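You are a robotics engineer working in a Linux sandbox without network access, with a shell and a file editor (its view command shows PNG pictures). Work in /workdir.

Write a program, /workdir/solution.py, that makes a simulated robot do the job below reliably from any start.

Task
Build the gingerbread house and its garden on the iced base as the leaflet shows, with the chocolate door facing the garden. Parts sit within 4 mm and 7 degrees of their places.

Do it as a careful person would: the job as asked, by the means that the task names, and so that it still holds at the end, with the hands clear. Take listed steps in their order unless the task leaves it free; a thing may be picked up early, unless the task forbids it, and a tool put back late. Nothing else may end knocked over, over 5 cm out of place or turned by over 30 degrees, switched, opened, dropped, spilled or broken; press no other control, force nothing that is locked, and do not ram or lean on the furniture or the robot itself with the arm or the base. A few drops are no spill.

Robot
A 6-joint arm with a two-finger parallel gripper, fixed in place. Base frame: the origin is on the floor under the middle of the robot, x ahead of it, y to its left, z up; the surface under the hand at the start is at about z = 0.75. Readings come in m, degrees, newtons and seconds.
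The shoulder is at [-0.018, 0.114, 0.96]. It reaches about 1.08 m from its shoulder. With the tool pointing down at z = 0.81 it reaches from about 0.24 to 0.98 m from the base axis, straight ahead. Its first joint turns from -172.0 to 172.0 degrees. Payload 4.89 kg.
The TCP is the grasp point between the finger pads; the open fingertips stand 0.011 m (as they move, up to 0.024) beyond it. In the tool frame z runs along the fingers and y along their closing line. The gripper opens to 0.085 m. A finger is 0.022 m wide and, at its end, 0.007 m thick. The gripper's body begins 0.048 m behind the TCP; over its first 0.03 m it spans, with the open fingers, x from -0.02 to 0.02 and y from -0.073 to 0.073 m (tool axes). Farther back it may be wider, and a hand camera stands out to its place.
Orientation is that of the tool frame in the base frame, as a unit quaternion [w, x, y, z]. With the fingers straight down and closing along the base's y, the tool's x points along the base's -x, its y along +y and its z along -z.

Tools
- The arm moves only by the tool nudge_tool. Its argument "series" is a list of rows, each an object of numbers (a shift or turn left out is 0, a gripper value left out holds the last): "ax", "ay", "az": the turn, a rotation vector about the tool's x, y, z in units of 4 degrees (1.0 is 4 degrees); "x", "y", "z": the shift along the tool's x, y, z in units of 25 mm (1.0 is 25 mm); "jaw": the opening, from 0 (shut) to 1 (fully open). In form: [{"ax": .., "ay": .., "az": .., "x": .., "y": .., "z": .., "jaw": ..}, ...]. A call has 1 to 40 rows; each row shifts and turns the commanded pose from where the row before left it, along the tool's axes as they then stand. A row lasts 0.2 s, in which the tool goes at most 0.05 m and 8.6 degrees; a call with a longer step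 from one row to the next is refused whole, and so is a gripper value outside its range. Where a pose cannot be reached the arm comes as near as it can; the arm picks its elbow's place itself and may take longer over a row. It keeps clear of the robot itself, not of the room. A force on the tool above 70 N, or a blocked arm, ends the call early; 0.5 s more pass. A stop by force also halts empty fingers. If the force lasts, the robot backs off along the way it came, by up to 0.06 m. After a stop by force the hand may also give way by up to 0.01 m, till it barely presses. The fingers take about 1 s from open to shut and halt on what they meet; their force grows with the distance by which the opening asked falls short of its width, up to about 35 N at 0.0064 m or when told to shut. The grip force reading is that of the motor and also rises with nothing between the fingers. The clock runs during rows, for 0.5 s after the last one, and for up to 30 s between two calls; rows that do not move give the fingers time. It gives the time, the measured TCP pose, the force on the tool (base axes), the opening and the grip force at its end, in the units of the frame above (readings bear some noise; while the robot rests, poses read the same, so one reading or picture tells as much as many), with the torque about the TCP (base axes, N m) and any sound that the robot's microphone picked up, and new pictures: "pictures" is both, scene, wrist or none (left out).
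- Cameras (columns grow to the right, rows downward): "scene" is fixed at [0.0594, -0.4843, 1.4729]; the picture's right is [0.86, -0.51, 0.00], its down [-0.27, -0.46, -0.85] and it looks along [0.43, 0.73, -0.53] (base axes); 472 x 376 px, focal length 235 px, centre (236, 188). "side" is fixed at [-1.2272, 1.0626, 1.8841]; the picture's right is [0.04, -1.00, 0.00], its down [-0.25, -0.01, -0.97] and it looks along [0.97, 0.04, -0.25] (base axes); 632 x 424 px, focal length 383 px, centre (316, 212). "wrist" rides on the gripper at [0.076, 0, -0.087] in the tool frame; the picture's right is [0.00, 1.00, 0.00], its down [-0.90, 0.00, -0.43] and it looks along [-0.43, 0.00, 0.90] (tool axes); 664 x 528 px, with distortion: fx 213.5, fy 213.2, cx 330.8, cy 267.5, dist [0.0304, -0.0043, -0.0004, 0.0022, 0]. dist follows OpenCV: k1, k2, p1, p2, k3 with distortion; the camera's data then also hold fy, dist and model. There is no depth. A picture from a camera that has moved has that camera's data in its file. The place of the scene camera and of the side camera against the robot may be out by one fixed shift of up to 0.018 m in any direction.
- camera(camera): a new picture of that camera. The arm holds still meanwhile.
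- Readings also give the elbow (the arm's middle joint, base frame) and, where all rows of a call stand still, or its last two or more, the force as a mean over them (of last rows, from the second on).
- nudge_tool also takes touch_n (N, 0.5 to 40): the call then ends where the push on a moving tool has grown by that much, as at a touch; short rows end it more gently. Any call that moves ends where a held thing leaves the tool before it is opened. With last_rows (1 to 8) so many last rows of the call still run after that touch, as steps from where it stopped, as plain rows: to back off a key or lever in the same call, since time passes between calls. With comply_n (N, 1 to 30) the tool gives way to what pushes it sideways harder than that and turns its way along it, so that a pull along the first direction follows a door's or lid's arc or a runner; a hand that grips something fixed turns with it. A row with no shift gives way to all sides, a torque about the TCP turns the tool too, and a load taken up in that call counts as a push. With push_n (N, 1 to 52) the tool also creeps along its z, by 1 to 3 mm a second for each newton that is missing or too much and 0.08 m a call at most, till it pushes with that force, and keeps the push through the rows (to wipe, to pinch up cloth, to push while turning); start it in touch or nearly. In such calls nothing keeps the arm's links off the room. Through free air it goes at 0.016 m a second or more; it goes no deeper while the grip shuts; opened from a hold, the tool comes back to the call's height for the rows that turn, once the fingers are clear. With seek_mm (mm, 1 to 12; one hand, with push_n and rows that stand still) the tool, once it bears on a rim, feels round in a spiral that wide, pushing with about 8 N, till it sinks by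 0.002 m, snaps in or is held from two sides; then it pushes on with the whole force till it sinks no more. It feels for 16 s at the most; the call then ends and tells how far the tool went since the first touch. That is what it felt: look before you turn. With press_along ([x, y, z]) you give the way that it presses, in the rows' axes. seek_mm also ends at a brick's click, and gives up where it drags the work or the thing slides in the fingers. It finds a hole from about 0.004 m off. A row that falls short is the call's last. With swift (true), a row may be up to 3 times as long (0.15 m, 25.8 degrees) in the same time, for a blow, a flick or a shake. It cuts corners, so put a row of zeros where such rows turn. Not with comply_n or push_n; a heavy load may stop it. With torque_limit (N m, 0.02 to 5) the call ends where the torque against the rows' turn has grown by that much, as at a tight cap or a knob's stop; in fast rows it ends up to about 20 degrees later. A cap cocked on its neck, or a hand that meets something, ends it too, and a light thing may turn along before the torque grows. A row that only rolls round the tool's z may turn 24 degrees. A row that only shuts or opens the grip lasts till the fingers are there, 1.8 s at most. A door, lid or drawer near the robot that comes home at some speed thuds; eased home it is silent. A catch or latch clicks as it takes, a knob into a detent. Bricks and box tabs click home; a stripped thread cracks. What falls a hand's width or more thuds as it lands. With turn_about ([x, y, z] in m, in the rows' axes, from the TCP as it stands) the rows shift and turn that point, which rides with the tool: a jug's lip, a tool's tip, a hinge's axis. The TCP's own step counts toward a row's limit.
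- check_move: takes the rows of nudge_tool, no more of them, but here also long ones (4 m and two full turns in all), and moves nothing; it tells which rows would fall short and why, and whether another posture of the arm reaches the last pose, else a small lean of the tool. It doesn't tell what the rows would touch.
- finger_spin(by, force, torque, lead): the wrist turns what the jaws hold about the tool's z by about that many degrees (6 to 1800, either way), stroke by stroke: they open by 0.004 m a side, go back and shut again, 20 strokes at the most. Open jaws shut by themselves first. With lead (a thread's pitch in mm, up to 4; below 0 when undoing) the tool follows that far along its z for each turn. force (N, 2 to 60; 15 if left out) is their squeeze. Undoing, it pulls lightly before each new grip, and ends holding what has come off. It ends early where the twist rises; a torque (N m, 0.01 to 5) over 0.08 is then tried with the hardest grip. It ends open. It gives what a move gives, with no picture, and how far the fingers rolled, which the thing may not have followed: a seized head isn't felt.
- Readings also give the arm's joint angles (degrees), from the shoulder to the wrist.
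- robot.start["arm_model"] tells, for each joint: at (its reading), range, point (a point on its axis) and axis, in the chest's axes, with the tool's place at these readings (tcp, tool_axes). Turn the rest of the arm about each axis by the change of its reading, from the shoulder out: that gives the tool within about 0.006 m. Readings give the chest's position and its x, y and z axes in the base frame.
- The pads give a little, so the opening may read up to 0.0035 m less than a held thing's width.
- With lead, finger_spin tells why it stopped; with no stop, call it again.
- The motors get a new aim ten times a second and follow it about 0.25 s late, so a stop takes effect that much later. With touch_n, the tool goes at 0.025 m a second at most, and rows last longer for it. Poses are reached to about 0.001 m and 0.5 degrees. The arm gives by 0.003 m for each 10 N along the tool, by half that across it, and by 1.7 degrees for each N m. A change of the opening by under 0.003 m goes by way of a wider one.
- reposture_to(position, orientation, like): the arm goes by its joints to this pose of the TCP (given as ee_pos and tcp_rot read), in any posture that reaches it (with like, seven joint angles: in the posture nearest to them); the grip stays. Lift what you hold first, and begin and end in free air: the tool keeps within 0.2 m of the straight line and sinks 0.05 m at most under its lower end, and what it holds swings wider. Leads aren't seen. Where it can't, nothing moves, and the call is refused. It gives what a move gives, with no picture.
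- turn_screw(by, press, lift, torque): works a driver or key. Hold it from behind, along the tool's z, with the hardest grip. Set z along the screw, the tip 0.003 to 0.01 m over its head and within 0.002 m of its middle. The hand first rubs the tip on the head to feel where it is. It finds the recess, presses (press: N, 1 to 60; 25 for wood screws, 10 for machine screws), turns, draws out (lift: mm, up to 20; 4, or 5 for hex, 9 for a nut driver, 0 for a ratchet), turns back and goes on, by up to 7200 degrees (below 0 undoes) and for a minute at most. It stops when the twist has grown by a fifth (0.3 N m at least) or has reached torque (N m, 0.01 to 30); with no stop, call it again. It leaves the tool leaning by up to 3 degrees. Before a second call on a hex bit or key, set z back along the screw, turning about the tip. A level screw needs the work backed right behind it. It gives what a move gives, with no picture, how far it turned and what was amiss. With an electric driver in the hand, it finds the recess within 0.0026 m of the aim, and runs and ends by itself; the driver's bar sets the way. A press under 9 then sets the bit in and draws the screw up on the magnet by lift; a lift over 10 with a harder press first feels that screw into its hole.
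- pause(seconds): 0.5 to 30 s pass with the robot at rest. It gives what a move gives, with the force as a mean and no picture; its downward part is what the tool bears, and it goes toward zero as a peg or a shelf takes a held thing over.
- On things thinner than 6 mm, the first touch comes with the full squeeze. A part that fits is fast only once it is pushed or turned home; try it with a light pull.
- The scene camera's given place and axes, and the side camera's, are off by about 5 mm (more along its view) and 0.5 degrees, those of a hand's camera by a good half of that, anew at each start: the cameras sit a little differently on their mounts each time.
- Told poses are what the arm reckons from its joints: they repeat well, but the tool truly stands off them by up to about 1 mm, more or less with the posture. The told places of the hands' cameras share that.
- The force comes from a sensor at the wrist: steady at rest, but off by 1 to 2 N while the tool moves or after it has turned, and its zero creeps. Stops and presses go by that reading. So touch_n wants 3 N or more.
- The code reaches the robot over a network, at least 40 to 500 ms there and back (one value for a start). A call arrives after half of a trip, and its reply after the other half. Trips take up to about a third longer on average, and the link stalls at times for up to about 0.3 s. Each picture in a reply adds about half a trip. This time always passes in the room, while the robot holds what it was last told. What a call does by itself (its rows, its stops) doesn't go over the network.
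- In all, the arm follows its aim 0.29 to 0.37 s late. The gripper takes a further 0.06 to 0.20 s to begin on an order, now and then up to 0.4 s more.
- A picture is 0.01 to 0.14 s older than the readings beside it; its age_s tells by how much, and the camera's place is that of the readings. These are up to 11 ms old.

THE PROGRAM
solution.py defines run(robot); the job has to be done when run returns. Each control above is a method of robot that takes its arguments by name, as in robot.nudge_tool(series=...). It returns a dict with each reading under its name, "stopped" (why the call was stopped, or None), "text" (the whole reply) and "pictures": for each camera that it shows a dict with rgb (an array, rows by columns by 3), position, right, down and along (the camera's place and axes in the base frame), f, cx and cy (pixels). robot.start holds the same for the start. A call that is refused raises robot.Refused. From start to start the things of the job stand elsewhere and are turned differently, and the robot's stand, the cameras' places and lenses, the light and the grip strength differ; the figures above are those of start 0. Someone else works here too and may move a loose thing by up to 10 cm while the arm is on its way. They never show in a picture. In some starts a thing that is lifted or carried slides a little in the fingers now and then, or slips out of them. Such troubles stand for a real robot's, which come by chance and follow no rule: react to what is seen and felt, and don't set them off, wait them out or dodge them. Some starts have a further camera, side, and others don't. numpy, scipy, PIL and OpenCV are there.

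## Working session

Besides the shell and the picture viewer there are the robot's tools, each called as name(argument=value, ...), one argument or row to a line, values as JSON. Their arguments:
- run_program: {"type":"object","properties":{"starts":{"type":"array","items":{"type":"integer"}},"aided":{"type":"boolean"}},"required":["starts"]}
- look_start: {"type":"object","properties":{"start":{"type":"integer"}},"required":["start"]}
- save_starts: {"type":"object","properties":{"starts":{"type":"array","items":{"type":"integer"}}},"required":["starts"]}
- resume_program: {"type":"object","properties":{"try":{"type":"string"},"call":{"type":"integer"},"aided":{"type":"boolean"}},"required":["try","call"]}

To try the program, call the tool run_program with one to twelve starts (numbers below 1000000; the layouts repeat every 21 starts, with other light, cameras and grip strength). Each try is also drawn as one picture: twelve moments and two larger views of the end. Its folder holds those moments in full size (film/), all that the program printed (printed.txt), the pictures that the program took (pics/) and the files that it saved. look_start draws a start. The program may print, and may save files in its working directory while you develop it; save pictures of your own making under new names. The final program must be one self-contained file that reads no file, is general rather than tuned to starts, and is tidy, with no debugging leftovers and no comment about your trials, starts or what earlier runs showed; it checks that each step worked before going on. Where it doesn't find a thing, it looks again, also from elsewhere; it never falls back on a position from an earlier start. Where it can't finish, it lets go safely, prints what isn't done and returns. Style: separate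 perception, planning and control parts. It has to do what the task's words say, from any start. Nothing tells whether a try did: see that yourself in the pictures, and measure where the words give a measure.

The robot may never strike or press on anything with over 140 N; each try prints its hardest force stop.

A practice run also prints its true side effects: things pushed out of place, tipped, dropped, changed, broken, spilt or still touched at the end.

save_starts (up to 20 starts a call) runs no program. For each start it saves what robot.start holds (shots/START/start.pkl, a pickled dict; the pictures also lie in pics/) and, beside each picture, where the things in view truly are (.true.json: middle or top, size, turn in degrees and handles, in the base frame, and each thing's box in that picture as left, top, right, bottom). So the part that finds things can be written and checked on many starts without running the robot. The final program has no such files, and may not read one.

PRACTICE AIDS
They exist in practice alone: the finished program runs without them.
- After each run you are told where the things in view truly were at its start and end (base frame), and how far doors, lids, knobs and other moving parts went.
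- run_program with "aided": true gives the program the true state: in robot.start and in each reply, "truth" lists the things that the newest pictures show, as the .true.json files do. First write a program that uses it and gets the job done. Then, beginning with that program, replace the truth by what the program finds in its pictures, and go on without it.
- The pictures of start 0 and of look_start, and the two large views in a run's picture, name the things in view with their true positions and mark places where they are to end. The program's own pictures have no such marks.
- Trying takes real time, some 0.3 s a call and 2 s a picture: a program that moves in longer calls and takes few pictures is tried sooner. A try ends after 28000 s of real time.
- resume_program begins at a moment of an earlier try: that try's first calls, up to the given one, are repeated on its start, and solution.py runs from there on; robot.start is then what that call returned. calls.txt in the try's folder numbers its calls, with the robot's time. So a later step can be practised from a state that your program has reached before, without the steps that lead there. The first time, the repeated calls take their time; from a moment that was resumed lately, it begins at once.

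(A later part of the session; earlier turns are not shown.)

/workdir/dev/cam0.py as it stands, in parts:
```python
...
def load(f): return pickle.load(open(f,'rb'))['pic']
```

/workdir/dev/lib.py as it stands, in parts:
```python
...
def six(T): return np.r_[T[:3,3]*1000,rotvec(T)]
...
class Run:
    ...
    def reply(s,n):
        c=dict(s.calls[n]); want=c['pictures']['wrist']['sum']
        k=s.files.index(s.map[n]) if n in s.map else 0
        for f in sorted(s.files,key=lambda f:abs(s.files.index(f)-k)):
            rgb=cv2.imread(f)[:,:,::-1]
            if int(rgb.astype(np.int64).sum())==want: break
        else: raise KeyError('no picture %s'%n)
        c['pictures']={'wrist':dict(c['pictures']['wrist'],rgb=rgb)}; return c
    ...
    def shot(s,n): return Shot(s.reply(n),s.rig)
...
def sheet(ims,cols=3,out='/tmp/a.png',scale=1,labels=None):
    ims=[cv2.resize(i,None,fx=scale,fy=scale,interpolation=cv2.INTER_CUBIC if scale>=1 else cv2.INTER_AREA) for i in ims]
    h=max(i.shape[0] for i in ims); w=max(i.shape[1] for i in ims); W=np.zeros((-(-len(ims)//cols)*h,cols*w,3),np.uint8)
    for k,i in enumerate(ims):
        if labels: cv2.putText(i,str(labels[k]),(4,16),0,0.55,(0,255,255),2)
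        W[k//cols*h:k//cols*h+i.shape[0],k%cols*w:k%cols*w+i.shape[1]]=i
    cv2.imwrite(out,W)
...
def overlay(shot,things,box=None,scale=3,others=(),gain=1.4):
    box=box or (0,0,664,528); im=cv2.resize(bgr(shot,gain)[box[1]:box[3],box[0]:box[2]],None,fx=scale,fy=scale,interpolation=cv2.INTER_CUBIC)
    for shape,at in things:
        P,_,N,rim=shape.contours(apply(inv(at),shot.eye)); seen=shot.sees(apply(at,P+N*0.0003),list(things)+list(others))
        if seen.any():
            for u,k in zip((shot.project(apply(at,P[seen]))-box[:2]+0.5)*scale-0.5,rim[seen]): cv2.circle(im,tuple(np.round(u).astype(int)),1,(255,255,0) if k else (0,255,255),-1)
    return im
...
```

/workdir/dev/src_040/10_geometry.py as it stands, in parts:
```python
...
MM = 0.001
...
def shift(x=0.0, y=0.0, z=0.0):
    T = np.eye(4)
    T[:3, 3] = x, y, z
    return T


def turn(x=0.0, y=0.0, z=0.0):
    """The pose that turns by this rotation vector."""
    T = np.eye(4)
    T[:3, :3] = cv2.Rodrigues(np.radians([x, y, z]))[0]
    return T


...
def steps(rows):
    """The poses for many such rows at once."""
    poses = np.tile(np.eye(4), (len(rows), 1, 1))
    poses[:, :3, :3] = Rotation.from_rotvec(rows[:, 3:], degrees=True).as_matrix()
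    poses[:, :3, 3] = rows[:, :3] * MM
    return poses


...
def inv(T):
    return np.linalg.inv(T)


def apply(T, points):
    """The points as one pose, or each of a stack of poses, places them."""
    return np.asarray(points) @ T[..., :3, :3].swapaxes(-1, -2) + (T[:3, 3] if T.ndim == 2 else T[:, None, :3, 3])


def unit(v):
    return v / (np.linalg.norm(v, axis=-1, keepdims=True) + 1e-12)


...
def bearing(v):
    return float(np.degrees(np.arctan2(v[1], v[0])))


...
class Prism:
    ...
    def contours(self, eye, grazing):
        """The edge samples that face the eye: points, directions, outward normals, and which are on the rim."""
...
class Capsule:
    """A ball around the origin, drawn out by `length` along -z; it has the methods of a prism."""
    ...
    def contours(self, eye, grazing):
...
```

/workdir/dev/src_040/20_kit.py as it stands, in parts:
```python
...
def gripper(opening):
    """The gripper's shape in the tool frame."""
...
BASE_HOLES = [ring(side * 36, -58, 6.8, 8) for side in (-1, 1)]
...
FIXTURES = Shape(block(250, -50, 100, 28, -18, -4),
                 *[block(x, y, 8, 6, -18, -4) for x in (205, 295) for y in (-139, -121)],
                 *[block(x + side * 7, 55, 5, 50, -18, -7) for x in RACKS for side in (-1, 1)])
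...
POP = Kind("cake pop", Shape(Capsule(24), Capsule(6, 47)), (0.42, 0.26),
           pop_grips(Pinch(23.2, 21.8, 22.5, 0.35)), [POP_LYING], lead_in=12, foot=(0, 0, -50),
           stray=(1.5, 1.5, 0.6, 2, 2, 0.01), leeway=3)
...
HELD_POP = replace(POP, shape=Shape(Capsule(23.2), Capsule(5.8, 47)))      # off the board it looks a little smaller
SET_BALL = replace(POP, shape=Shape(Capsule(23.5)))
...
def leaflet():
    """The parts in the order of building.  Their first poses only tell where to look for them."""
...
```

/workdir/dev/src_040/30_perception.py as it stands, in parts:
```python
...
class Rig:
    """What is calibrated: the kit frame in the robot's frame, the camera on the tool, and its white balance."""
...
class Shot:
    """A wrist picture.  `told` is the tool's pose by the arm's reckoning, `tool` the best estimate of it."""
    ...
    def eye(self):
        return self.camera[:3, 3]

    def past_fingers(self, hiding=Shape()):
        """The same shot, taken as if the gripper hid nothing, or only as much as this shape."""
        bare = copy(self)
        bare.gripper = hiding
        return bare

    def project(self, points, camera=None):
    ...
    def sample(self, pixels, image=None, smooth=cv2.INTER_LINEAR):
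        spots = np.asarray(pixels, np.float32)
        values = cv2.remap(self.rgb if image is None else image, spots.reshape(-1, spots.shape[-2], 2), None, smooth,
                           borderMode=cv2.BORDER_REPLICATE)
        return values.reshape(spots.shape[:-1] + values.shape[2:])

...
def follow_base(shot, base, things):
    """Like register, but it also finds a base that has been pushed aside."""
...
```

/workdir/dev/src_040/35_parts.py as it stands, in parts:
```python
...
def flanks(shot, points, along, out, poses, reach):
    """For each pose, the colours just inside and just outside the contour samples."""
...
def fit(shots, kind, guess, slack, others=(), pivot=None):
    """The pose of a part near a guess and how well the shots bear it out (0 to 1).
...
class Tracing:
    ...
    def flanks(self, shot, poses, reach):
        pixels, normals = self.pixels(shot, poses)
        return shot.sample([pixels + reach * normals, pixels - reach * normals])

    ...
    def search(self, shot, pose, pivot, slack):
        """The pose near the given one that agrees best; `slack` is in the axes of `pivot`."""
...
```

View /tmp/a.png

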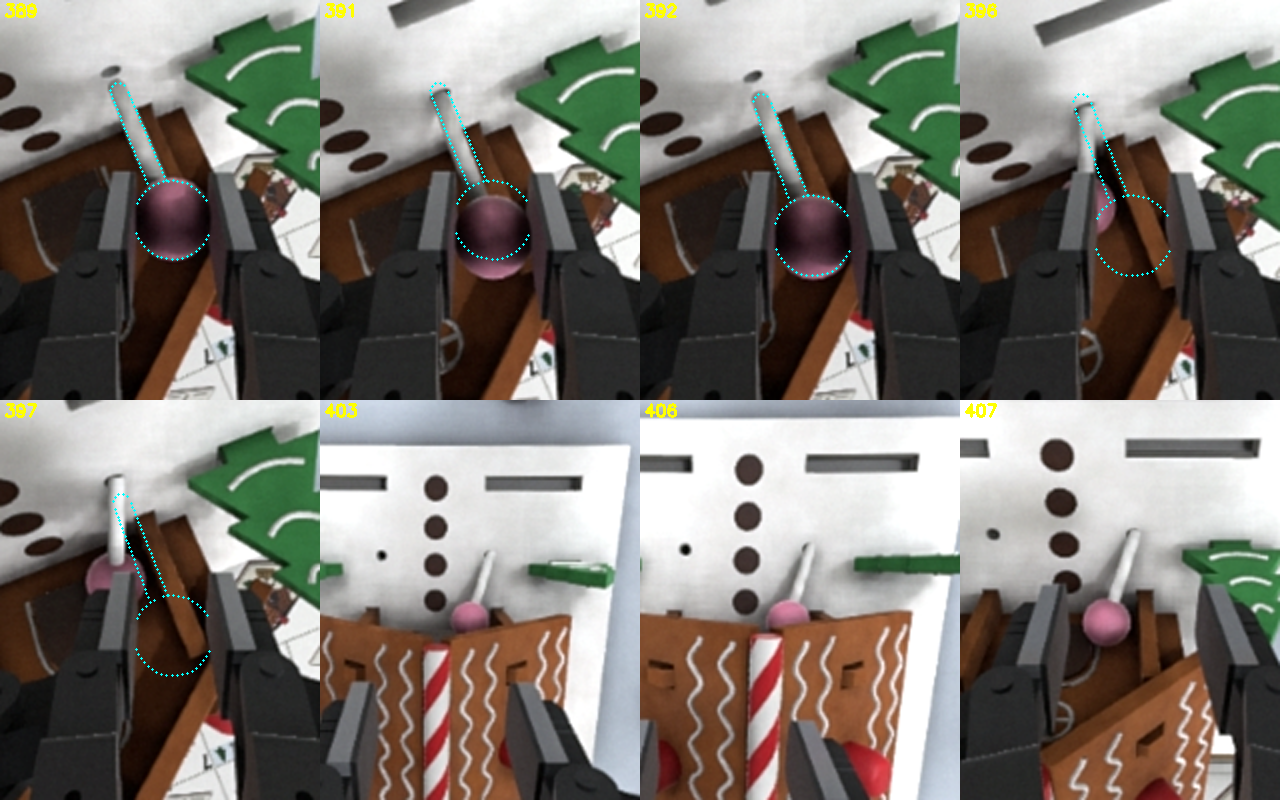

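```bash
cd /workdir/dev && cat > /tmp/t.py <<'EOF'
from lib import *
import re,lib
lib.note=lambda *a:0
cases=[]
for d in sorted(glob.glob('/workdir/runs/03[459]_start*')+glob.glob('/workdir/runs/040_start*')):
    r=None; pop=False; n=0; k=0; grip=None; first=False
    for l in open(d+'/log.txt'):
        if l.startswith('  #'): n=int(l.split()[0][1:])
        if l.startswith('====='): pop='pop' in l
        if not pop: continue
        if l.startswith('fit '): grip=int(re.search(r'grip (\d+)',l)[1]); k=0
        if l.startswith('   align'): first=True; na=n
        if l.startswith('   seated') and first:
            first=False; r=r or Run(d)
            e=np.array(re.findall(r'\[(.*?)\]',l)[1].split(),float)[:3]
            s=np.array(re.findall(r'\[(.*?)\]',l)[0].split(),float)
            cases.append((d,n,k,grip,e,s,'True' in l)); k+=1
pickle.dump(cases,open('/tmp/popins.pkl','wb'))
for d,n,k,grip,e,s,seen in cases:
    if k==0 or e[2]>9.7: print(d[-12:],n,k,'g',grip,e,'MISS' if e[2]>9.7 or not seen else '')
import collections
print(collections.Counter((k,bool(e[2]>9.7 or not seen)) for d,n,k,grip,e,s,seen in cases))
EOF
python3 - < /tmp/t.py | cut -c1-220
```

```text
034_start205 266 0 g 153 [-0.19  0.45  7.22] 
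034_start205 301 0 g 153 [-0.14  0.40  6.77] 
034_start206 322 0 g 6 [-0.29  0.38  8.28] 
034_start206 328 1 g 6 [-4.95 -0.14 12.34] MISS
034_start207 281 0 g 115 [-0.10 -0.20  7.55] 
034_start207 323 0 g 153 [-0.06  0.21  7.62] 
034_start208 266 0 g 116 [ 0.08  0.35  7.53] 
034_start208 293 0 g 153 [ 0.23 -0.07  7.80] 
034_start209 279 0 g 126 [ 0.37  0.11  7.60] 
034_start209 317 0 g 154 [ 0.03 -0.44  8.34] 
034_start210 303 0 g 164 [ 0.06 -0.02  7.47] 
034_start210 326 0 g 6 [-0.02  0.33  7.24] 
035_start206 307 0 g 188 [-0.03  0.10  8.34] 
035_start206 330 0 g 139 [-0.47  0.28  7.59] 
035_start207 336 0 g 91 [ 0.24 -0.15 11.86] MISS
035_start207 340 1 g 91 [  1.80   0.17  12.22] MISS
035_start207 368 0 g 92 [-0.42 -0.07  7.13] 
035_start207 412 0 g 129 [ 0.27 -0.06  7.05] 
035_start210 279 0 g 140 [-0.03 -0.45  7.73] 
035_start210 303 0 g 188 [-0.29 -0.03  7.72] 
035_start211 267 0 g 92 [ 0.02 -0.49  8.04] 
035_start211 321 0 g 92 [-0.27 -0.47  7.63] 
035_start213 422 0 g 92 [ 0.05 -0.13  7.74] 
035_start213 447 0 g 188 [ 0.29  0.20  7.53] 
035_start214 305 0 g 92 [-0.83 -0.59  7.57] 
035_start214 384 0 g 129 [-0.09  0.16  7.67] 
035_start215 330 0 g 129 [ 0.48  0.08  7.67] 
035_start215 359 0 g 92 [ 0.40  0.29  6.98] 
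039_start213 566 0 g 92 [ 0.47 -0.51  7.95] 
039_start213 588 0 g 188 [ 0.58  0.10  7.14] 
039_start216 497 0 g 128 [-0.79  0.22  6.92] 
039_start216 518 0 g 92 [-0.44  0.06  7.64] 
039_start217 295 0 g 91 [-0.14  0.54 11.74] MISS
039_start217 298 1 g 91 [  1.35   0.30  11.83] MISS
039_start217 322 0 g 92 [-0.03  0.06 11.94] MISS
039_start217 325 1 g 92 [ 0.81 -1.70 11.86] MISS
039_start217 351 0 g 92 [-0.22 -0.03  7.99] 
039_start217 388 0 g 102 [-0.25 -0.27  6.92] 
039_start218 382 0 g 92 [ 0.19 -0.21  7.82] 
039_start218 423 0 g 91 [ 0.08 -0.80  8.88] 
039_start219 360 0 g 116 [-0.19 -0.20  7.12] 
039_start219 384 0 g 129 [-0.31 -0.05  7.11] 
039_start220 481 0 g 115 [-0.28 -0.04  6.69] 
039_start220 499 0 g 139 [-0.13 -0.13  7.43] 
039_start221 555 0 g 79 [-0.17 -0.21  7.53] 
039_start221 588 0 g 78 [ 0.47  0.21  7.36] 
039_start222 718 0 g 128 [ 0.18  0.33  7.46] 
039_start222 746 0 g 188 [-0.13 -0.29  7.80] 
039_start222 799 0 g 92 [ 0.01  0.59  7.61] 
039_start222 944 0 g 190 [ 0.03  0.31  7.46] 
039_start223 434 0 g 92 [ 0.28 -0.12 12.11] MISS
039_start223 438 1 g 92 [  2.06   0.61  12.07] MISS
039_start223 463 0 g 92 [ 0.13 -0.26  7.48] 
039_start223 484 0 g 116 [-0.36  0.07  8.36] 
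039_start233 406 0 g 116 [-0.25 -0.02  6.93] 
039_start233 429 0 g 188 [-0.54  0.42  7.01] 
040_start224 391 0 g 91 [-0.02  0.60 11.50] MISS
040_start225 333 0 g 129 [ 0.20  0.27  7.72] 
040_start225 384 0 g 92 [  0.20   0.38  11.29] MISS
040_start225 388 1 g 92 [  1.90   0.59  11.84] MISS
040_start225 412 0 g 129 [-0.24 -0.43  7.88] 
040_start226 326 0 g 129 [ 0.19 -0.61 11.67] MISS
040_start226 329 1 g 129 [ 1.79 -0.30 12.15] MISS
040_start226 369 0 g 189 [ 0.36  0.54  7.96] 
040_start226 411 0 g 129 [-0.25 -0.41 12.01] MISS
040_start226 414 1 g 129 [ 1.65 -0.22 12.05] MISS
040_start226 454 0 g 92 [ 0.08  0.41  7.55] 
040_start227 393 0 g 188 [-0.02  0.19  7.57] 
040_start227 428 0 g 188 [-0.28 -0.28  7.70] 
040_start227 447 0 g 102 [ 0.18  0.13  8.14] 
Counter({(0, False): 54, (1, True): 9, (0, True): 8, (2, False): 2, (3, False): 1})
```

```bash
cd /workdir/dev && cat > /tmp/t.py <<'EOF'
from lib import *
import re,lib
lib.note=lambda *a:0
cases=pickle.load(open('/tmp/popins.pkl','rb'))
ims=[];labs=[]
for d,n,k,grip,e,s,seen in cases:
    if e[2]>9.7 and k==0:
        r=Run(d)
        prev=max(p for p in r.pics if p<n)
        for m in (prev,n):
            sh=r.shot(m); c=r.calls[m+1]
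            held=c['held'] if m==n else r.calls[n]['held']
            base,share=follow_base(sh,np.eye(4),[(FIXTURES,np.eye(4)),(POP.shape,sh.tool@held)]+[(P.kind.shape,p) for P,p in zip(leaflet(),c['parts']) if p is not None and P.kind is not POP])
            pose=sh.tool@held; tip=apply(pose,[0,0,-47*MM]); u=sh.project(tip[None])[0].astype(int)
            box=(u[0]-14,u[1]-18,u[0]+14,u[1]+14); sc=11
            im=overlay(sh,[(HELD_POP.shape,pose)],box,sc,gain=1.0)
            for o in BASE_HOLES:
                for q in (sh.project(apply(base,np.c_[o,np.zeros(8)]*MM))-box[:2]+0.5)*sc-0.5: cv2.circle(im,tuple(np.round(q).astype(int)),2,(0,0,255),-1)
            ims.append(im); labs.append(f'{d[-3:]} {m}')
            if m==n: print(d[-12:],n,'tip',apply(inv(base),tip)*1000,'view',unit(tip-sh.eye),'base',six(base)[:3], 'held',six(held)[:3],'taken',six(inv(POP.grips[grip].tool))[:3])
sheet(ims,cols=4,labels=labs)
EOF
python3 - < /tmp/t.py | cut -c1-220
```

```text
035_start207 336 tip [-35.83 -58.19   3.48] view [-0.41  0.79 -0.46] base [ 0.51 -0.15  0.29] held [-6.56  0.19 13.51] taken [-4.00 -0.00 16.70]
039_start217 295 tip [-35.47 -57.80   3.27] view [-0.20  0.87 -0.44] base [ 0.00  0.13  0.16] held [-6.42  0.11 13.25] taken [-4.00 -0.00 16.70]
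039_start217 322 tip [-35.96 -57.70   3.47] view [-0.23  0.81 -0.53] base [ 0.12  0.15  0.04] held [-7.27  0.08 13.35] taken [-4.00  0.00 16.70]
039_start223 434 tip [-35.70 -58.32   3.40] view [-0.45  0.70 -0.55] base [-0.16  0.14  0.03] held [-6.75  0.07 13.33] taken [-4.00  0.00 16.70]
040_start224 391 tip [-35.43 -57.73   3.03] view [-0.02  0.89 -0.45] base [ 0.08 -0.36  0.25] held [-6.73  0.19 13.24] taken [-4.00 -0.00 16.70]
040_start225 384 tip [ 36.47 -58.23   2.99] view [ 0.18  0.82 -0.54] base [ 0.31  0.17  0.03] held [-6.66  0.06 13.50] taken [-4.00  0.00 16.70]
040_start226 326 tip [-36.43 -58.30   3.16] view [-0.18  0.82 -0.55] base [-0.25 -0.39 -0.09] held [-5.37  0.01 13.46] taken [-4.00 -0.00 16.70]
040_start226 411 tip [ 35.77 -57.80   3.74] view [ 0.04  0.84 -0.54] base [-0.54 -0.22 -0.26] held [-6.80  0.10 12.81] taken [-4.00 -0.00 16.70]
```

View /tmp/a.png

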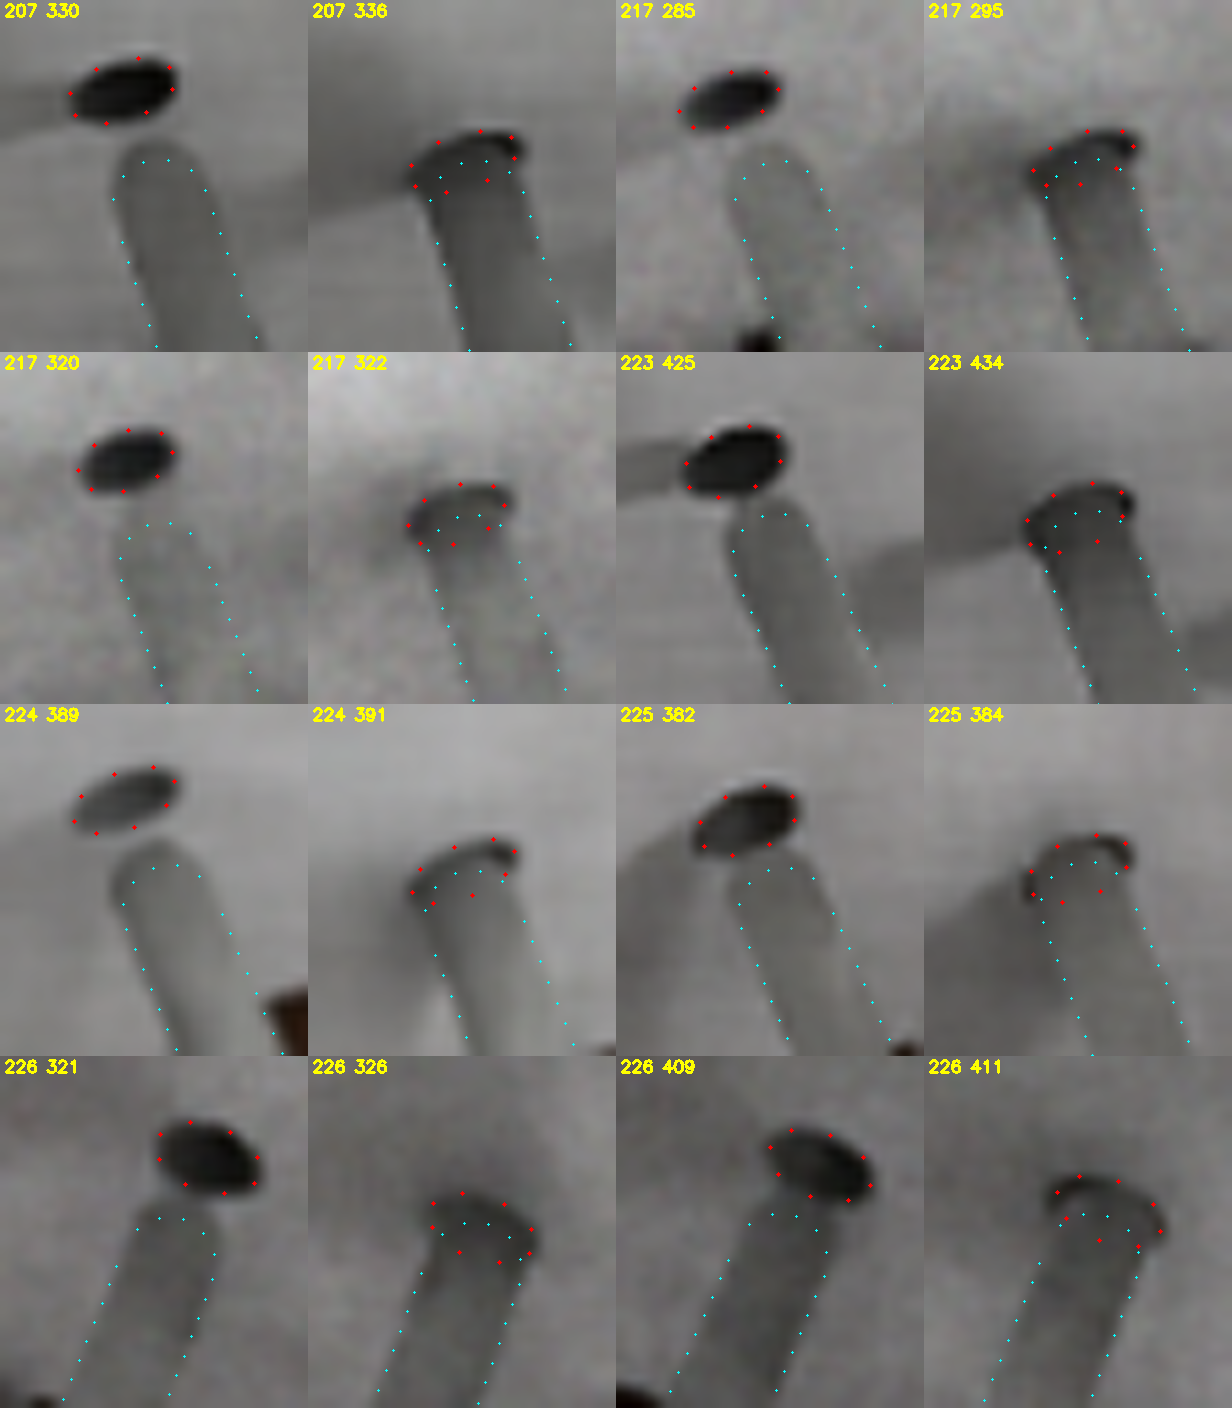

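```bash
cd /workdir/dev && cat > /tmp/t.py <<'EOF'
from lib import *
import re,lib
lib.note=lambda *a:0
cases=pickle.load(open('/tmp/popins.pkl','rb'))
out=[]
for d,n,k,grip,e,s,seen in cases:
    if k==0:
        r=Run(d)
        prev=max(p for p in r.pics if p<n)
        first=prev
        while r.calls[first].get('carried') is not None or r.calls[first]['call']=='camera' and False: first-=1
        pics=[p for p in r.pics if first<=p<=n]
        out.append((d,n,grip,e[2]>9.7,[(p,r.reply(p),r.calls[p+1]['held']) for p in pics],r.rig.__dict__,r.calls[n]['parts']))
pickle.dump(out,open('/tmp/popshots.pkl','wb'))
ims=[];labs=[]
for d,n,grip,miss,shots,rig,parts in [o for o in out if not o[3] and o[2] in (91,92,129,128)][:24]:
    p,rep,held=shots[-2]; sh=Shot(rep,Rig(**rig))
    pose=sh.tool@held; tip=apply(pose,[0,0,-47*MM]); u=sh.project(tip[None])[0].astype(int)
    box=(u[0]-12,u[1]-16,u[0]+12,u[1]+10); sc=9
    ims.append(overlay(sh,[(HELD_POP.shape,pose)],box,sc,gain=1.2)); labs.append(f'{d[-3:]} {p} g{grip}')
sheet(ims,cols=6,labels=labs)
EOF
python3 - < /tmp/t.py | cut -c1-220
```

```text
(no output)
```

View /tmp/a.png

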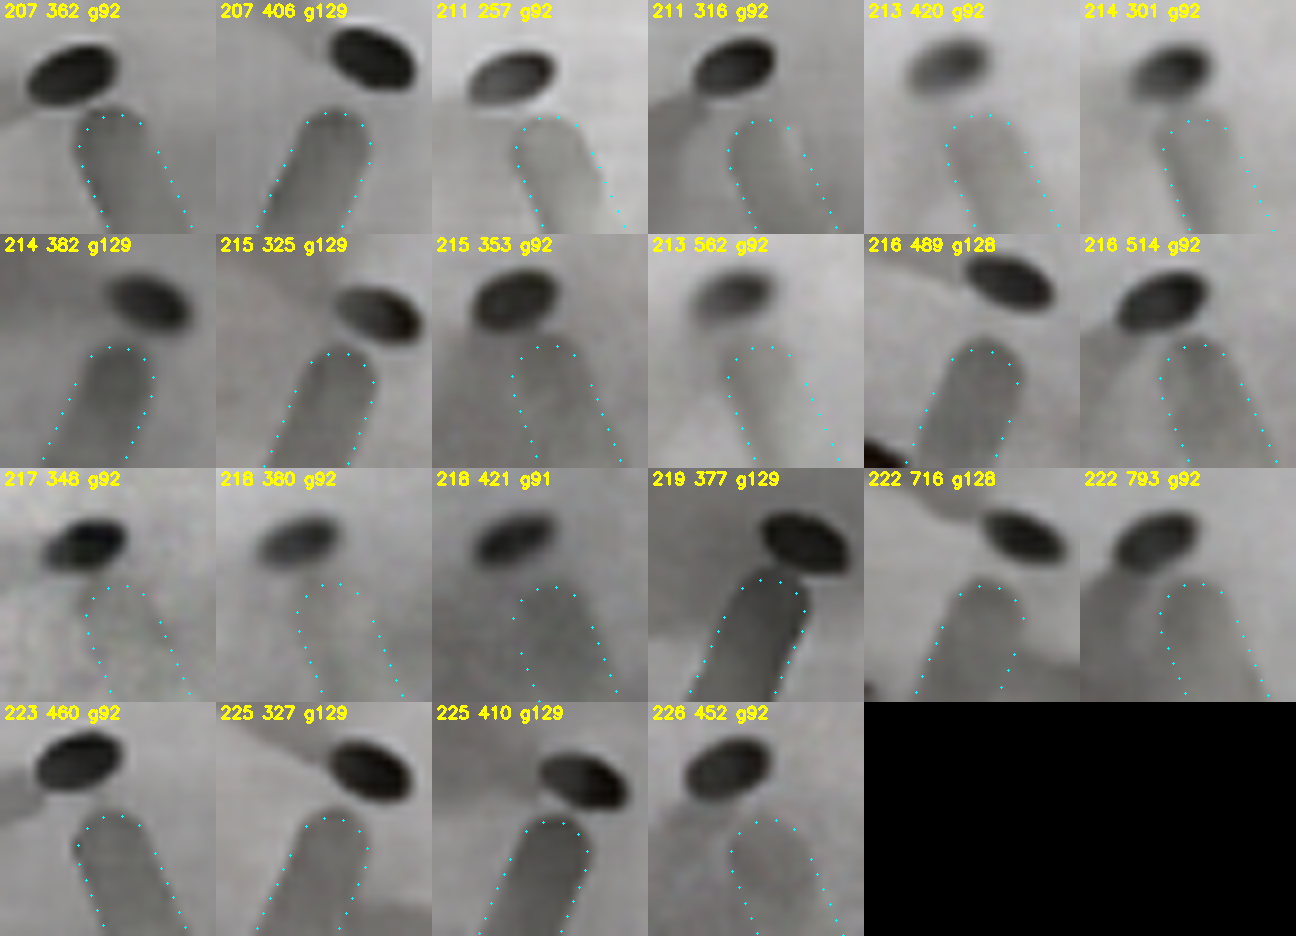

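```bash
cd /workdir/dev && cat > /tmp/t.py <<'EOF'
from lib import *
import re,lib
lib.note=lambda *a:0
out=pickle.load(open('/tmp/popshots.pkl','rb'))
def tipoff(sh,held):
    pose=sh.tool@held
    pts,along,o,rim=Capsule(5.8,47).contours(apply(inv(pose),sh.eye),0)
    cap=o[:,2]<-0.3
    # denser cap
    sight=unit(apply(inv(pose),sh.eye)-[0,0,-47*MM]); side=unit(np.cross(sight,[0,0,1])); down=np.cross(side,sight); down*=np.sign(-down[2])
    a=np.radians(np.linspace(-60,60,9))[:,None]; o=np.cos(a)*down+np.sin(a)*side; pts=[0,0,-47*MM]+2.9*MM*o; along=np.cross(o,sight)
    tip=apply(pose,[0,0,-47*MM]); u=sh.project(tip[None])[0]
    pl=apply(pose,pts); pix=sh.project(pl); nrm=unit(sh.project(apply(pose,pts+o*0.1*MM))-pix)
    ds=np.arange(-4,5,0.1); w=unit(sh.project(apply(pose,[[0,0,-48*MM]]))[0]-u)
    P=pix+ds[:,None,None]*w
    a,b=sh.sample(P-0.8*nrm).mean(-1),sh.sample(P+0.8*nrm).mean(-1)
    sc=np.abs(gaussian_filter1d((a-b).mean(1),3))
    return ds[sc.argmax()],sc.max()
for d,n,grip,miss,shots,rig,parts in sorted(out,key=lambda o:(o[2],o[3])):
    row=[tipoff(Shot(rep,Rig(**rig)),held) for p,rep,held in shots[:-1] if held is not None]
    h=shots[-2][2]; t=inv(POP.grips[grip].tool)
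    print(d[-3:],'g%3d'%grip,'M' if miss else ' ',' '.join('%4.1f(%2d)'%x for x in row[:2]+row[2:][-4:]),'| slide',np.round((h-t)[:3,3]*1000,1)[[0,2]])
EOF
python3 - < /tmp/t.py | cut -c1-220
```

```text
206 g  6    0.9( 5)  3.2(54)  0.0(13) -0.1(17)  0.0(26)  4.9(56) | slide [ 3.90 -2.00]
210 g  6   -4.0(11)  3.5(68)  0.7(16)  0.8(17)  4.9(50)  4.9(33) | slide [ 4.20 -2.50]
221 g 78    1.6(32)  1.5(29)  0.7(23)  1.4( 7)  0.7(18)  0.6(42) | slide [ 0.50  2.00]
221 g 79    0.9(18)  0.7(22)  1.1(34)  1.6( 8)  3.4(31) | slide [-0.80  0.70]
218 g 91    0.0(14)  0.4(20)  0.8(22) -4.0(11)  3.1( 3)  4.4(18) | slide [ 0.60  0.50]
207 g 91 M  1.0( 9)  1.8(31) -3.8(10)  2.0(10)  2.0(67)  4.5(31) | slide [ 0.30 -0.00]
217 g 91 M  2.3(26)  1.9(47)  1.7(33)  1.5(10)  3.4(14)  4.9(35) | slide [ 0.40 -0.30]
224 g 91 M  2.3(31)  1.8(32)  1.9(40)  1.1(20)  2.6(15)  2.4(30) | slide [ 0.40 -0.00]
207 g 92    0.4(14)  1.2(29)  1.1(36)  1.3(27)  2.7(14)  1.0(31) | slide [ 0.10  0.50]
211 g 92    0.0(25)  0.2(29)  0.5(45)  0.4(22)  0.5(18)  3.0(34) | slide [ 0.80 -1.00]
211 g 92   -0.5(12) -0.6(24) -0.3(21)  0.2(55)  0.4( 5)  4.1(34) | slide [-0.40  0.40]
213 g 92    1.4(17)  0.6(20)  1.6( 9) -0.7( 7)  3.5(20)  4.0(21) | slide [ 0.80  1.10]
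214 g 92    1.8(23)  2.0(23)  1.6(18)  2.1(13)  2.2(33)  4.0(16) | slide [ 0.20 -0.40]
215 g 92    1.5( 5)  0.5(25)  1.0(33) -2.2( 4)  1.4(10)  3.5(16) | slide [-0.00 -0.60]
213 g 92    1.2(22)  0.4(23)  0.6(12)  0.5(10)  1.2( 6)  4.3(19) | slide [-0.60 -0.70]
216 g 92    1.0(42)  1.2(45)  1.2(38)  1.0(22)  0.2( 8)  3.3(27) | slide [ 1.10 -0.40]
217 g 92    1.7(26)  1.2(28)  1.3(37)  1.3(38)  3.3(16)  3.3(20) | slide [-0.40  0.20]
218 g 92    0.8(13)  0.6(26) -4.0( 9)  0.6( 9)  1.7(53)  3.6(15) | slide [-0.20 -0.20]
222 g 92    0.3(16)  0.7(27)  0.7(26)  0.7(31)  0.4( 8)  3.5(26) | slide [ 0.20 -0.30]
223 g 92    1.6(18)  1.0(36)  0.8(33)  0.8(56)  1.0(14)  0.8(31) | slide [ 0.00  0.40]
226 g 92    1.1(26)  1.2(26)  0.5(39)  0.7(44)  0.9(34)  4.0(28) | slide [ 1.00  0.10]
217 g 92 M  2.7(23)  1.4(24)  1.5(31)  1.6(33)  1.8(33)  4.2(27) | slide [-0.40  0.90]
223 g 92 M  2.4(30)  2.4(33)  1.8(27) -4.0( 6)  2.2(15)  1.1(19) | slide [-0.20  0.30]
225 g 92 M  2.5(28)  2.7(26)  2.2(40)  2.3(41)  2.4(56)  3.0(12) | slide [-0.20  0.40]
217 g102    4.9( 4) -0.3(22) -0.2(20) -0.2(15)  3.7( 6)  4.0(24) | slide [ 0.00  0.40]
227 g102    1.5( 7)  0.4(40) -4.0(19)  0.5(16) -1.7( 5)  3.7(19) | slide [-0.10 -0.50]
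207 g115   -1.8(17)  0.3(25)  4.9(19)  4.9( 4)  1.3(68)  4.0(41) | slide [ 0.10 -0.00]
220 g115    1.3(17)  0.5(26)  0.5(26)  0.6(23)  1.9(17)  4.9(24) | slide [-0.60 -0.30]
208 g116    1.1(37)  0.8(43)  0.8(52) -1.4(16)  1.2(64)  3.8(31) | slide [ 0.30  0.20]
219 g116    1.2(43)  1.1(50)  1.1(86)  1.1(37)  0.9(40)  3.0(25) | slide [ 0.30 -0.20]
223 g116    1.2(14)  0.6(28)  0.8(39)  0.9(25)  1.3(29)  0.7(37) | slide [ 0.30  0.50]
233 g116    1.4(44)  1.4(53)  0.7(15)  1.4(64)  1.2(36)  0.6(17) | slide [-0.40  0.30]
209 g126    1.1( 7)  0.1(25)  0.4(19) -4.0( 8)  0.7(30)  0.7(47) | slide [ 2.00  2.10]
216 g128    1.6(68)  0.9(57)  0.7(40)  0.6(52)  1.6(10)  1.4(36) | slide [-0.00  0.20]
222 g128    1.4(28)  0.8(36)  0.8(38)  0.8(21)  0.8(12)  0.7(31) | slide [ 0.70  0.30]
207 g129    2.3(68)  0.6(88)  0.7( 7)  0.0( 2)  0.6(17)  4.3(34) | slide [ 2.30 -1.80]
214 g129    1.4(28)  0.0(27)  0.1(30)  1.0(27)  1.1(18)  0.1(21) | slide [ 0.50  0.40]
215 g129    1.2(17)  1.1(61) -4.0(16)  1.2( 5)  0.9(30)  0.7(29) | slide [ 0.90  0.80]
219 g129    1.1(17) -0.1(28)  1.2( 3)  1.6(45) -0.2( 6)  1.0(19) | slide [ 1.00  0.20]
225 g129    0.9(20)  0.7(25)  1.1(47)  0.8(30)  3.1(24)  3.7(35) | slide [-0.20  0.40]
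225 g129    1.0(32)  0.4(32)  0.4(34)  1.1(49)  0.3(12)  0.8(37) | slide [-0.00  0.20]
226 g129 M  2.7(29)  2.3(60)  2.4(38)  2.6(15) -4.0( 7)  1.4(16) | slide [ 0.90  0.10]
226 g129 M  2.9(41)  2.6(94)  2.6(48)  4.9(12)  2.5( 9)  1.0( 6) | slide [-0.20 -0.00]
206 g139   -0.6( 5) -0.7(36) -0.5(99) -0.3(34)  2.3(21) -0.9(32) | slide [-0.30 -0.50]
220 g139    2.7(10)  0.5(23)  0.5(12)  1.2(30)  0.6(12)  0.0(21) | slide [ 1.10  0.70]
210 g140    0.2(10)  0.3(26)  0.3(17)  0.0(33)  0.1(29)  0.0(50) | slide [ 0.70  0.10]
205 g153    1.8(24)  1.2(58)  3.9(24)  2.1(36)  1.7(25)  1.4(33) | slide [-0.50  0.40]
205 g153    1.7(48)  1.3(75)  1.2(46)  4.9(11)  1.2(13)  0.6(36) | slide [-0.50  0.10]
207 g153    1.5(55)  1.8(90)  1.5(35)  1.8(12)  1.8(14)  1.2(25) | slide [-0.20 -0.40]
208 g153    3.0(33)  0.7(58)  0.6(30)  0.6( 9)  0.6(37) | slide [ 0.10  1.00]
209 g154    0.6(31)  0.7(110) -4.0(11)  0.4(19)  0.9(11)  4.9( 5) | slide [ 0.20 -0.10]
210 g164    1.0(11)  0.6(28)  0.6(31)  0.6(43)  2.9(50)  0.0(29) | slide [-1.00  0.20]
206 g188   -2.9( 9)  4.9(58)  0.5(12)  1.0(14)  0.8(22)  3.1(29) | slide [-0.10 -0.20]
210 g188   -3.5(20)  3.6(63)  0.1(20)  0.1(21)  3.2(52)  0.1(36) | slide [-0.00  0.70]
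213 g188    4.9( 3)  4.0(36)  0.5(28)  0.4( 5)  4.9(19)  3.8(11) | slide [ 0.30  0.40]
213 g188   -2.0( 7)  3.6(38) -0.4( 7) -0.6(20)  4.3(19)  4.2(17) | slide [-0.90 -0.90]
222 g188   -3.5( 2)  4.9(36)  2.6(37) | slide [ 0.00 -0.80]
233 g188   -2.4(10)  4.9(40)  1.0(21)  1.0(10)  1.1(21)  3.4(19) | slide [-0.20  0.30]
227 g188   -2.9(12)  4.9(60)  0.2(17)  2.3( 2)  0.0(32)  3.5(40) | slide [-0.20 -0.30]
227 g188   -4.0( 3)  4.9(78)  2.9(38) | slide [-0.40  0.30]
226 g189   -2.9( 5)  2.2(36)  4.5(29) | slide [-0.00  0.90]
222 g190    4.9( 7)  4.9(34)  0.4(26) | slide [-0.30 -1.10]
```

```bash
cd /workdir/dev && cat > /tmp/t.py <<'EOF'
from lib import *
import re,lib
lib.note=lambda *a:0
out=pickle.load(open('/tmp/popshots.pkl','rb'))
def roll(shot, held):
    points, along, out, _ = HELD_POP.shape.contours(apply(inv(shot.tool @ held), shot.eye))
    tip, ball = (points[:, 2] < -0.047) & (out[:, 2] < -0.4), shift(*held[:3, 3])
    an=np.arange(-6, 6, 0.1)
    tries = ball @ steps(np.outer(an, np.eye(6)[4])) @ inv(ball) @ held
    inner, outer = flanks(shot, points[tip], along[tip], out[tip], shot.tool @ tries, 1)
    rise = gaussian_filter1d((inner - outer).mean((1, 2)), 3)
    return an[rise.argmax()],rise.max()
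for d,n,grip,miss,shots,rig,parts in sorted(out,key=lambda o:(o[2],o[3])):
    if grip in (6,188,189,190): continue
    row=[]
    for p,rep,held in shots[:4]:
        sh=Shot(rep,Rig(**rig)); a=roll(sh,held)
        s2=sh.past_fingers(gripper(0.026)); pivot=sh.tool@shift(*held[:3,3])@turn(y=bearing(held[:3,2][[2,0]]))
        pose,sup=fit([s2],SET_BALL,sh.tool@held,(0.01,0.3,2,0.01,0.01,0.01),[],pivot)
        b=roll(sh,inv(sh.tool)@pose)
        row.append('%4.1f(%3d) %4.1f %4.1f |'%(*a,(inv(pivot)@pose)[2,3]*1000,b[0]))
    print(d[-3:],'g%3d'%grip,'M' if miss else ' ',*row)
EOF
python3 - < /tmp/t.py | cut -c1-220
```

```text
221 g 78    2.5( 36) -0.8  1.3 |  2.2( 34) -0.6  1.7 |  1.7( 42)  0.2  2.3 |  1.5( 51) -0.0  1.5 |
221 g 79    1.1( 25) -0.5  0.3 |  0.9( 29) -0.2  0.5 |  1.8( 38)  0.1  2.0 | -3.7(  8)  0.0 -3.8 |
218 g 91    0.4( 17)  0.6  1.9 |  0.4( 23) -0.1  0.5 | -0.0( 25)  0.1  0.3 |  1.5( 28)  0.1  1.7 |
207 g 91 M  3.8( 16) -0.4  2.9 |  3.2( 42) -0.2  2.9 |  3.0( 42) -0.1  3.2 |  2.9(106)  0.2  3.6 |
217 g 91 M  4.4( 34) -0.5  3.4 |  3.8( 53)  0.0  3.8 |  3.3( 58)  0.2  4.0 |  3.0( 36)  0.0  3.2 |
224 g 91 M  4.0( 37) -0.6  2.6 |  3.0( 41) -0.0  2.8 |  3.2( 47)  0.1  3.5 |  1.5( 23)  0.2  2.1 |
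207 g 92   -0.0( 18)  0.4  2.3 |  2.1( 33)  0.0  2.1 |  2.0( 41)  0.2  2.2 |  2.1( 33)  0.2  2.4 |
211 g 92    0.4( 29)  0.3  1.0 |  0.5( 29) -0.0  0.5 |  0.8( 52) -0.0  0.8 |  0.7( 24)  0.4  1.5 |
211 g 92   -0.9( 19) -0.0 -0.9 | -0.9( 27) -0.1 -1.0 | -0.6( 53)  0.3 -0.1 | -0.5( 58)  0.3 -0.0 |
213 g 92    2.3( 21)  0.1  2.4 |  0.9( 23)  0.0  0.9 |  1.0( 32)  0.2  1.4 |  0.7( 26) -0.1  0.7 |
214 g 92    2.8( 27) -0.4  2.2 |  2.9( 27) -0.4  2.2 |  2.2( 31)  0.0  2.2 |  2.5( 22)  0.4  3.2 |
215 g 92    2.4(  8) -0.0  2.4 |  0.7( 28)  0.1  0.8 |  0.7( 38)  0.2  1.2 |  1.5( 40)  0.0  1.7 |
213 g 92    2.1( 24)  0.1  2.2 |  0.8( 27) -0.0  0.7 |  0.8( 32)  0.2  1.3 |  0.8( 23)  1.3  2.6 |
216 g 92    1.7( 48) -0.0  1.6 |  1.7( 50) -0.0  1.7 |  1.8( 44) -0.1  1.7 |  1.6( 26)  0.1  1.8 |
217 g 92    3.0( 30) -0.8  1.5 |  2.0( 31)  0.0  2.1 |  2.0( 34)  0.4  2.7 |  2.1( 44)  0.4  3.0 |
218 g 92    1.5( 16)  0.6  2.4 |  1.2( 30)  0.0  1.3 |  1.1( 21)  0.0  1.1 | -4.1( 10)  0.4 -3.2 |
222 g 92    0.6( 18)  0.7  2.0 |  1.0( 33)  0.0  1.0 |  1.0( 31) -0.1  0.8 |  1.0( 36)  0.5  1.7 |
223 g 92    2.3( 26) -0.1  2.3 |  1.7( 41) -0.0  1.7 |  1.5( 38)  0.4  2.3 |  1.7( 61)  0.4  2.5 |
226 g 92    1.9( 29) -0.5  1.0 |  2.0( 30) -0.4  1.3 |  0.9( 43) -0.0  0.9 |  1.2( 51)  0.3  1.8 |
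217 g 92 M  4.6( 34) -1.1  2.5 |  2.3( 28)  0.0  2.3 |  2.7( 39)  0.5  3.6 |  2.4( 37)  0.4  3.2 |
223 g 92 M  3.9( 33) -0.2  3.4 |  3.9( 35) -0.6  2.8 |  2.5( 31) -0.0  2.5 |  1.9(  6)  0.2  2.1 |
225 g 92 M  3.4( 30) -0.7  2.0 |  4.6( 28) -0.5  2.5 |  3.9( 44) -0.0  3.9 |  4.0( 47)  0.4  4.7 |
217 g102    0.5(  5) -0.3  0.2 | -0.3( 22) -0.0 -0.2 | -0.3( 51) -0.1 -0.4 | -0.5( 24) -0.1 -0.8 |
227 g102    2.1( 14)  0.3  2.8 |  0.8( 45) -0.0  0.7 | -6.0( 23)  0.0 -6.0 |  1.1( 16)  0.2  1.3 |
207 g115    1.0( 25) -0.2 -2.9 |  1.2( 33)  0.0  1.0 |  1.9( 40) -0.0  1.9 |  1.9(101)  0.0  2.0 |
220 g115    2.1( 20) -0.9 -0.0 |  0.9( 31) -0.0  0.8 |  0.6( 36)  1.3  3.5 |  0.7( 31)  0.6  2.0 |
208 g116    2.0( 43)  0.2  2.4 |  1.6( 47)  0.0  1.7 |  1.3( 45)  0.2  1.6 |  1.3( 54)  0.2  1.7 |
219 g116    2.0( 50)  0.1  2.1 |  1.7( 54)  0.0  1.8 |  1.4( 28)  0.2  1.7 |  1.8( 64) -0.0  1.8 |
223 g116    1.7( 17) -0.3  1.2 |  1.0( 36) -0.0  1.0 |  1.2( 47)  0.3  1.8 |  1.3( 28)  0.6  2.3 |
233 g116    2.2( 53)  0.1  2.5 |  2.2( 64) -0.4  1.6 |  2.2( 55) -0.2  1.8 |  1.5( 20) -0.2  1.3 |
209 g126    1.9(  9) -0.3  1.2 |  0.2( 27) -0.0  0.2 |  0.8( 49)  0.1  1.0 |  0.9( 39)  0.1  1.2 |
216 g128    2.9( 79)  0.1  3.1 |  1.6( 67)  0.0  1.6 |  1.3( 46)  0.0  1.4 |  1.3( 61)  0.4  2.1 |
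222 g128    2.6( 32) -0.2  2.4 |  1.5( 41) -0.0  1.5 |  1.5( 45)  0.3  2.3 |  1.4( 25)  0.5  2.6 |
207 g129    3.8( 72)  0.2  4.1 |  1.0(102)  0.0  1.0 |  1.3( 84) -0.0  1.0 |  0.9( 78)  0.2  1.2 |
214 g129    2.3( 33) -0.2  1.8 | -0.1( 34) -0.0 -0.1 | -0.0( 37) -0.0 -0.0 |  1.7( 34)  0.0  1.7 |
215 g129    2.3( 24)  0.1  2.5 |  1.5( 70)  0.1  1.7 | -6.0( 13)  0.1 -6.0 |  1.7( 98)  0.4  2.4 |
219 g129    0.4( 25) -0.1  0.2 | -0.0( 44) -0.1 -0.1 | -6.0( 13)  0.0 -5.7 |  2.2( 49) -0.1  2.0 |
225 g129    1.6( 24)  0.3  2.1 |  1.4( 28)  0.0  1.5 |  1.7( 59)  0.1  1.6 |  1.6( 25)  0.2  1.9 |
225 g129    1.7( 39)  0.1  1.8 |  0.8( 39) -0.0  0.7 |  0.7( 43)  0.2  1.0 |  1.5( 58)  0.0  1.5 |
226 g129 M  4.3( 45)  0.2  4.5 |  3.7( 64) -0.0  3.7 |  3.5( 29) -0.1  3.4 |  3.6( 38)  0.2  4.1 |
226 g129 M  3.7( 44) -0.0  3.7 |  4.4(102) -0.0  4.3 |  4.6( 56)  0.0  4.6 | -6.0( 16)  0.1 -5.5 |
206 g139   -0.6(  8)  0.2 -0.5 | -1.1( 42) -0.1 -1.3 | -0.8(117)  0.4 -0.1 | -0.4( 46)  0.1 -0.4 |
220 g139    4.8( 18) -0.9  3.0 |  1.1( 28) -0.2  0.8 |  1.0( 46)  0.1  1.1 |  0.9( 15) -0.0  0.7 |
210 g140    0.6( 13)  0.2  0.6 |  0.8( 30) -0.0  0.7 |  1.0( 39) -0.1  0.8 |  1.0( 35) -0.2  0.6 |
205 g153    2.8( 27)  0.1  2.9 |  2.2( 68)  0.0  2.2 |  1.5( 14)  0.2  1.8 | -6.0( 11)  0.4 -6.0 |
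205 g153    2.7( 56)  0.1  2.8 |  1.9( 86) -0.0  1.9 |  2.0( 60)  0.2  2.3 | -6.0( 10)  0.3 -6.0 |
207 g153    2.6( 62)  0.4  3.2 |  2.8( 95) -0.1  2.6 |  3.0(105)  0.0  2.9 |  2.6( 36)  0.1  2.9 |
208 g153    4.2( 40) -0.7  2.8 |  1.1( 74)  0.1  1.1 |  0.9( 36) -0.1  0.8 |  0.9( 11)  0.0  1.0 |
209 g154    0.5( 45)  0.0  0.6 |  0.9(124) -0.0  0.9 |  0.6( 13)  0.2  1.0 | -0.4( 27)  0.3 -0.7 |
210 g164   -2.2( -9)  0.1  5.9 |  1.3( 34) -0.0  1.1 |  2.1( 28) -0.2  1.7 |  1.2( 23) -0.2  0.8 |
```

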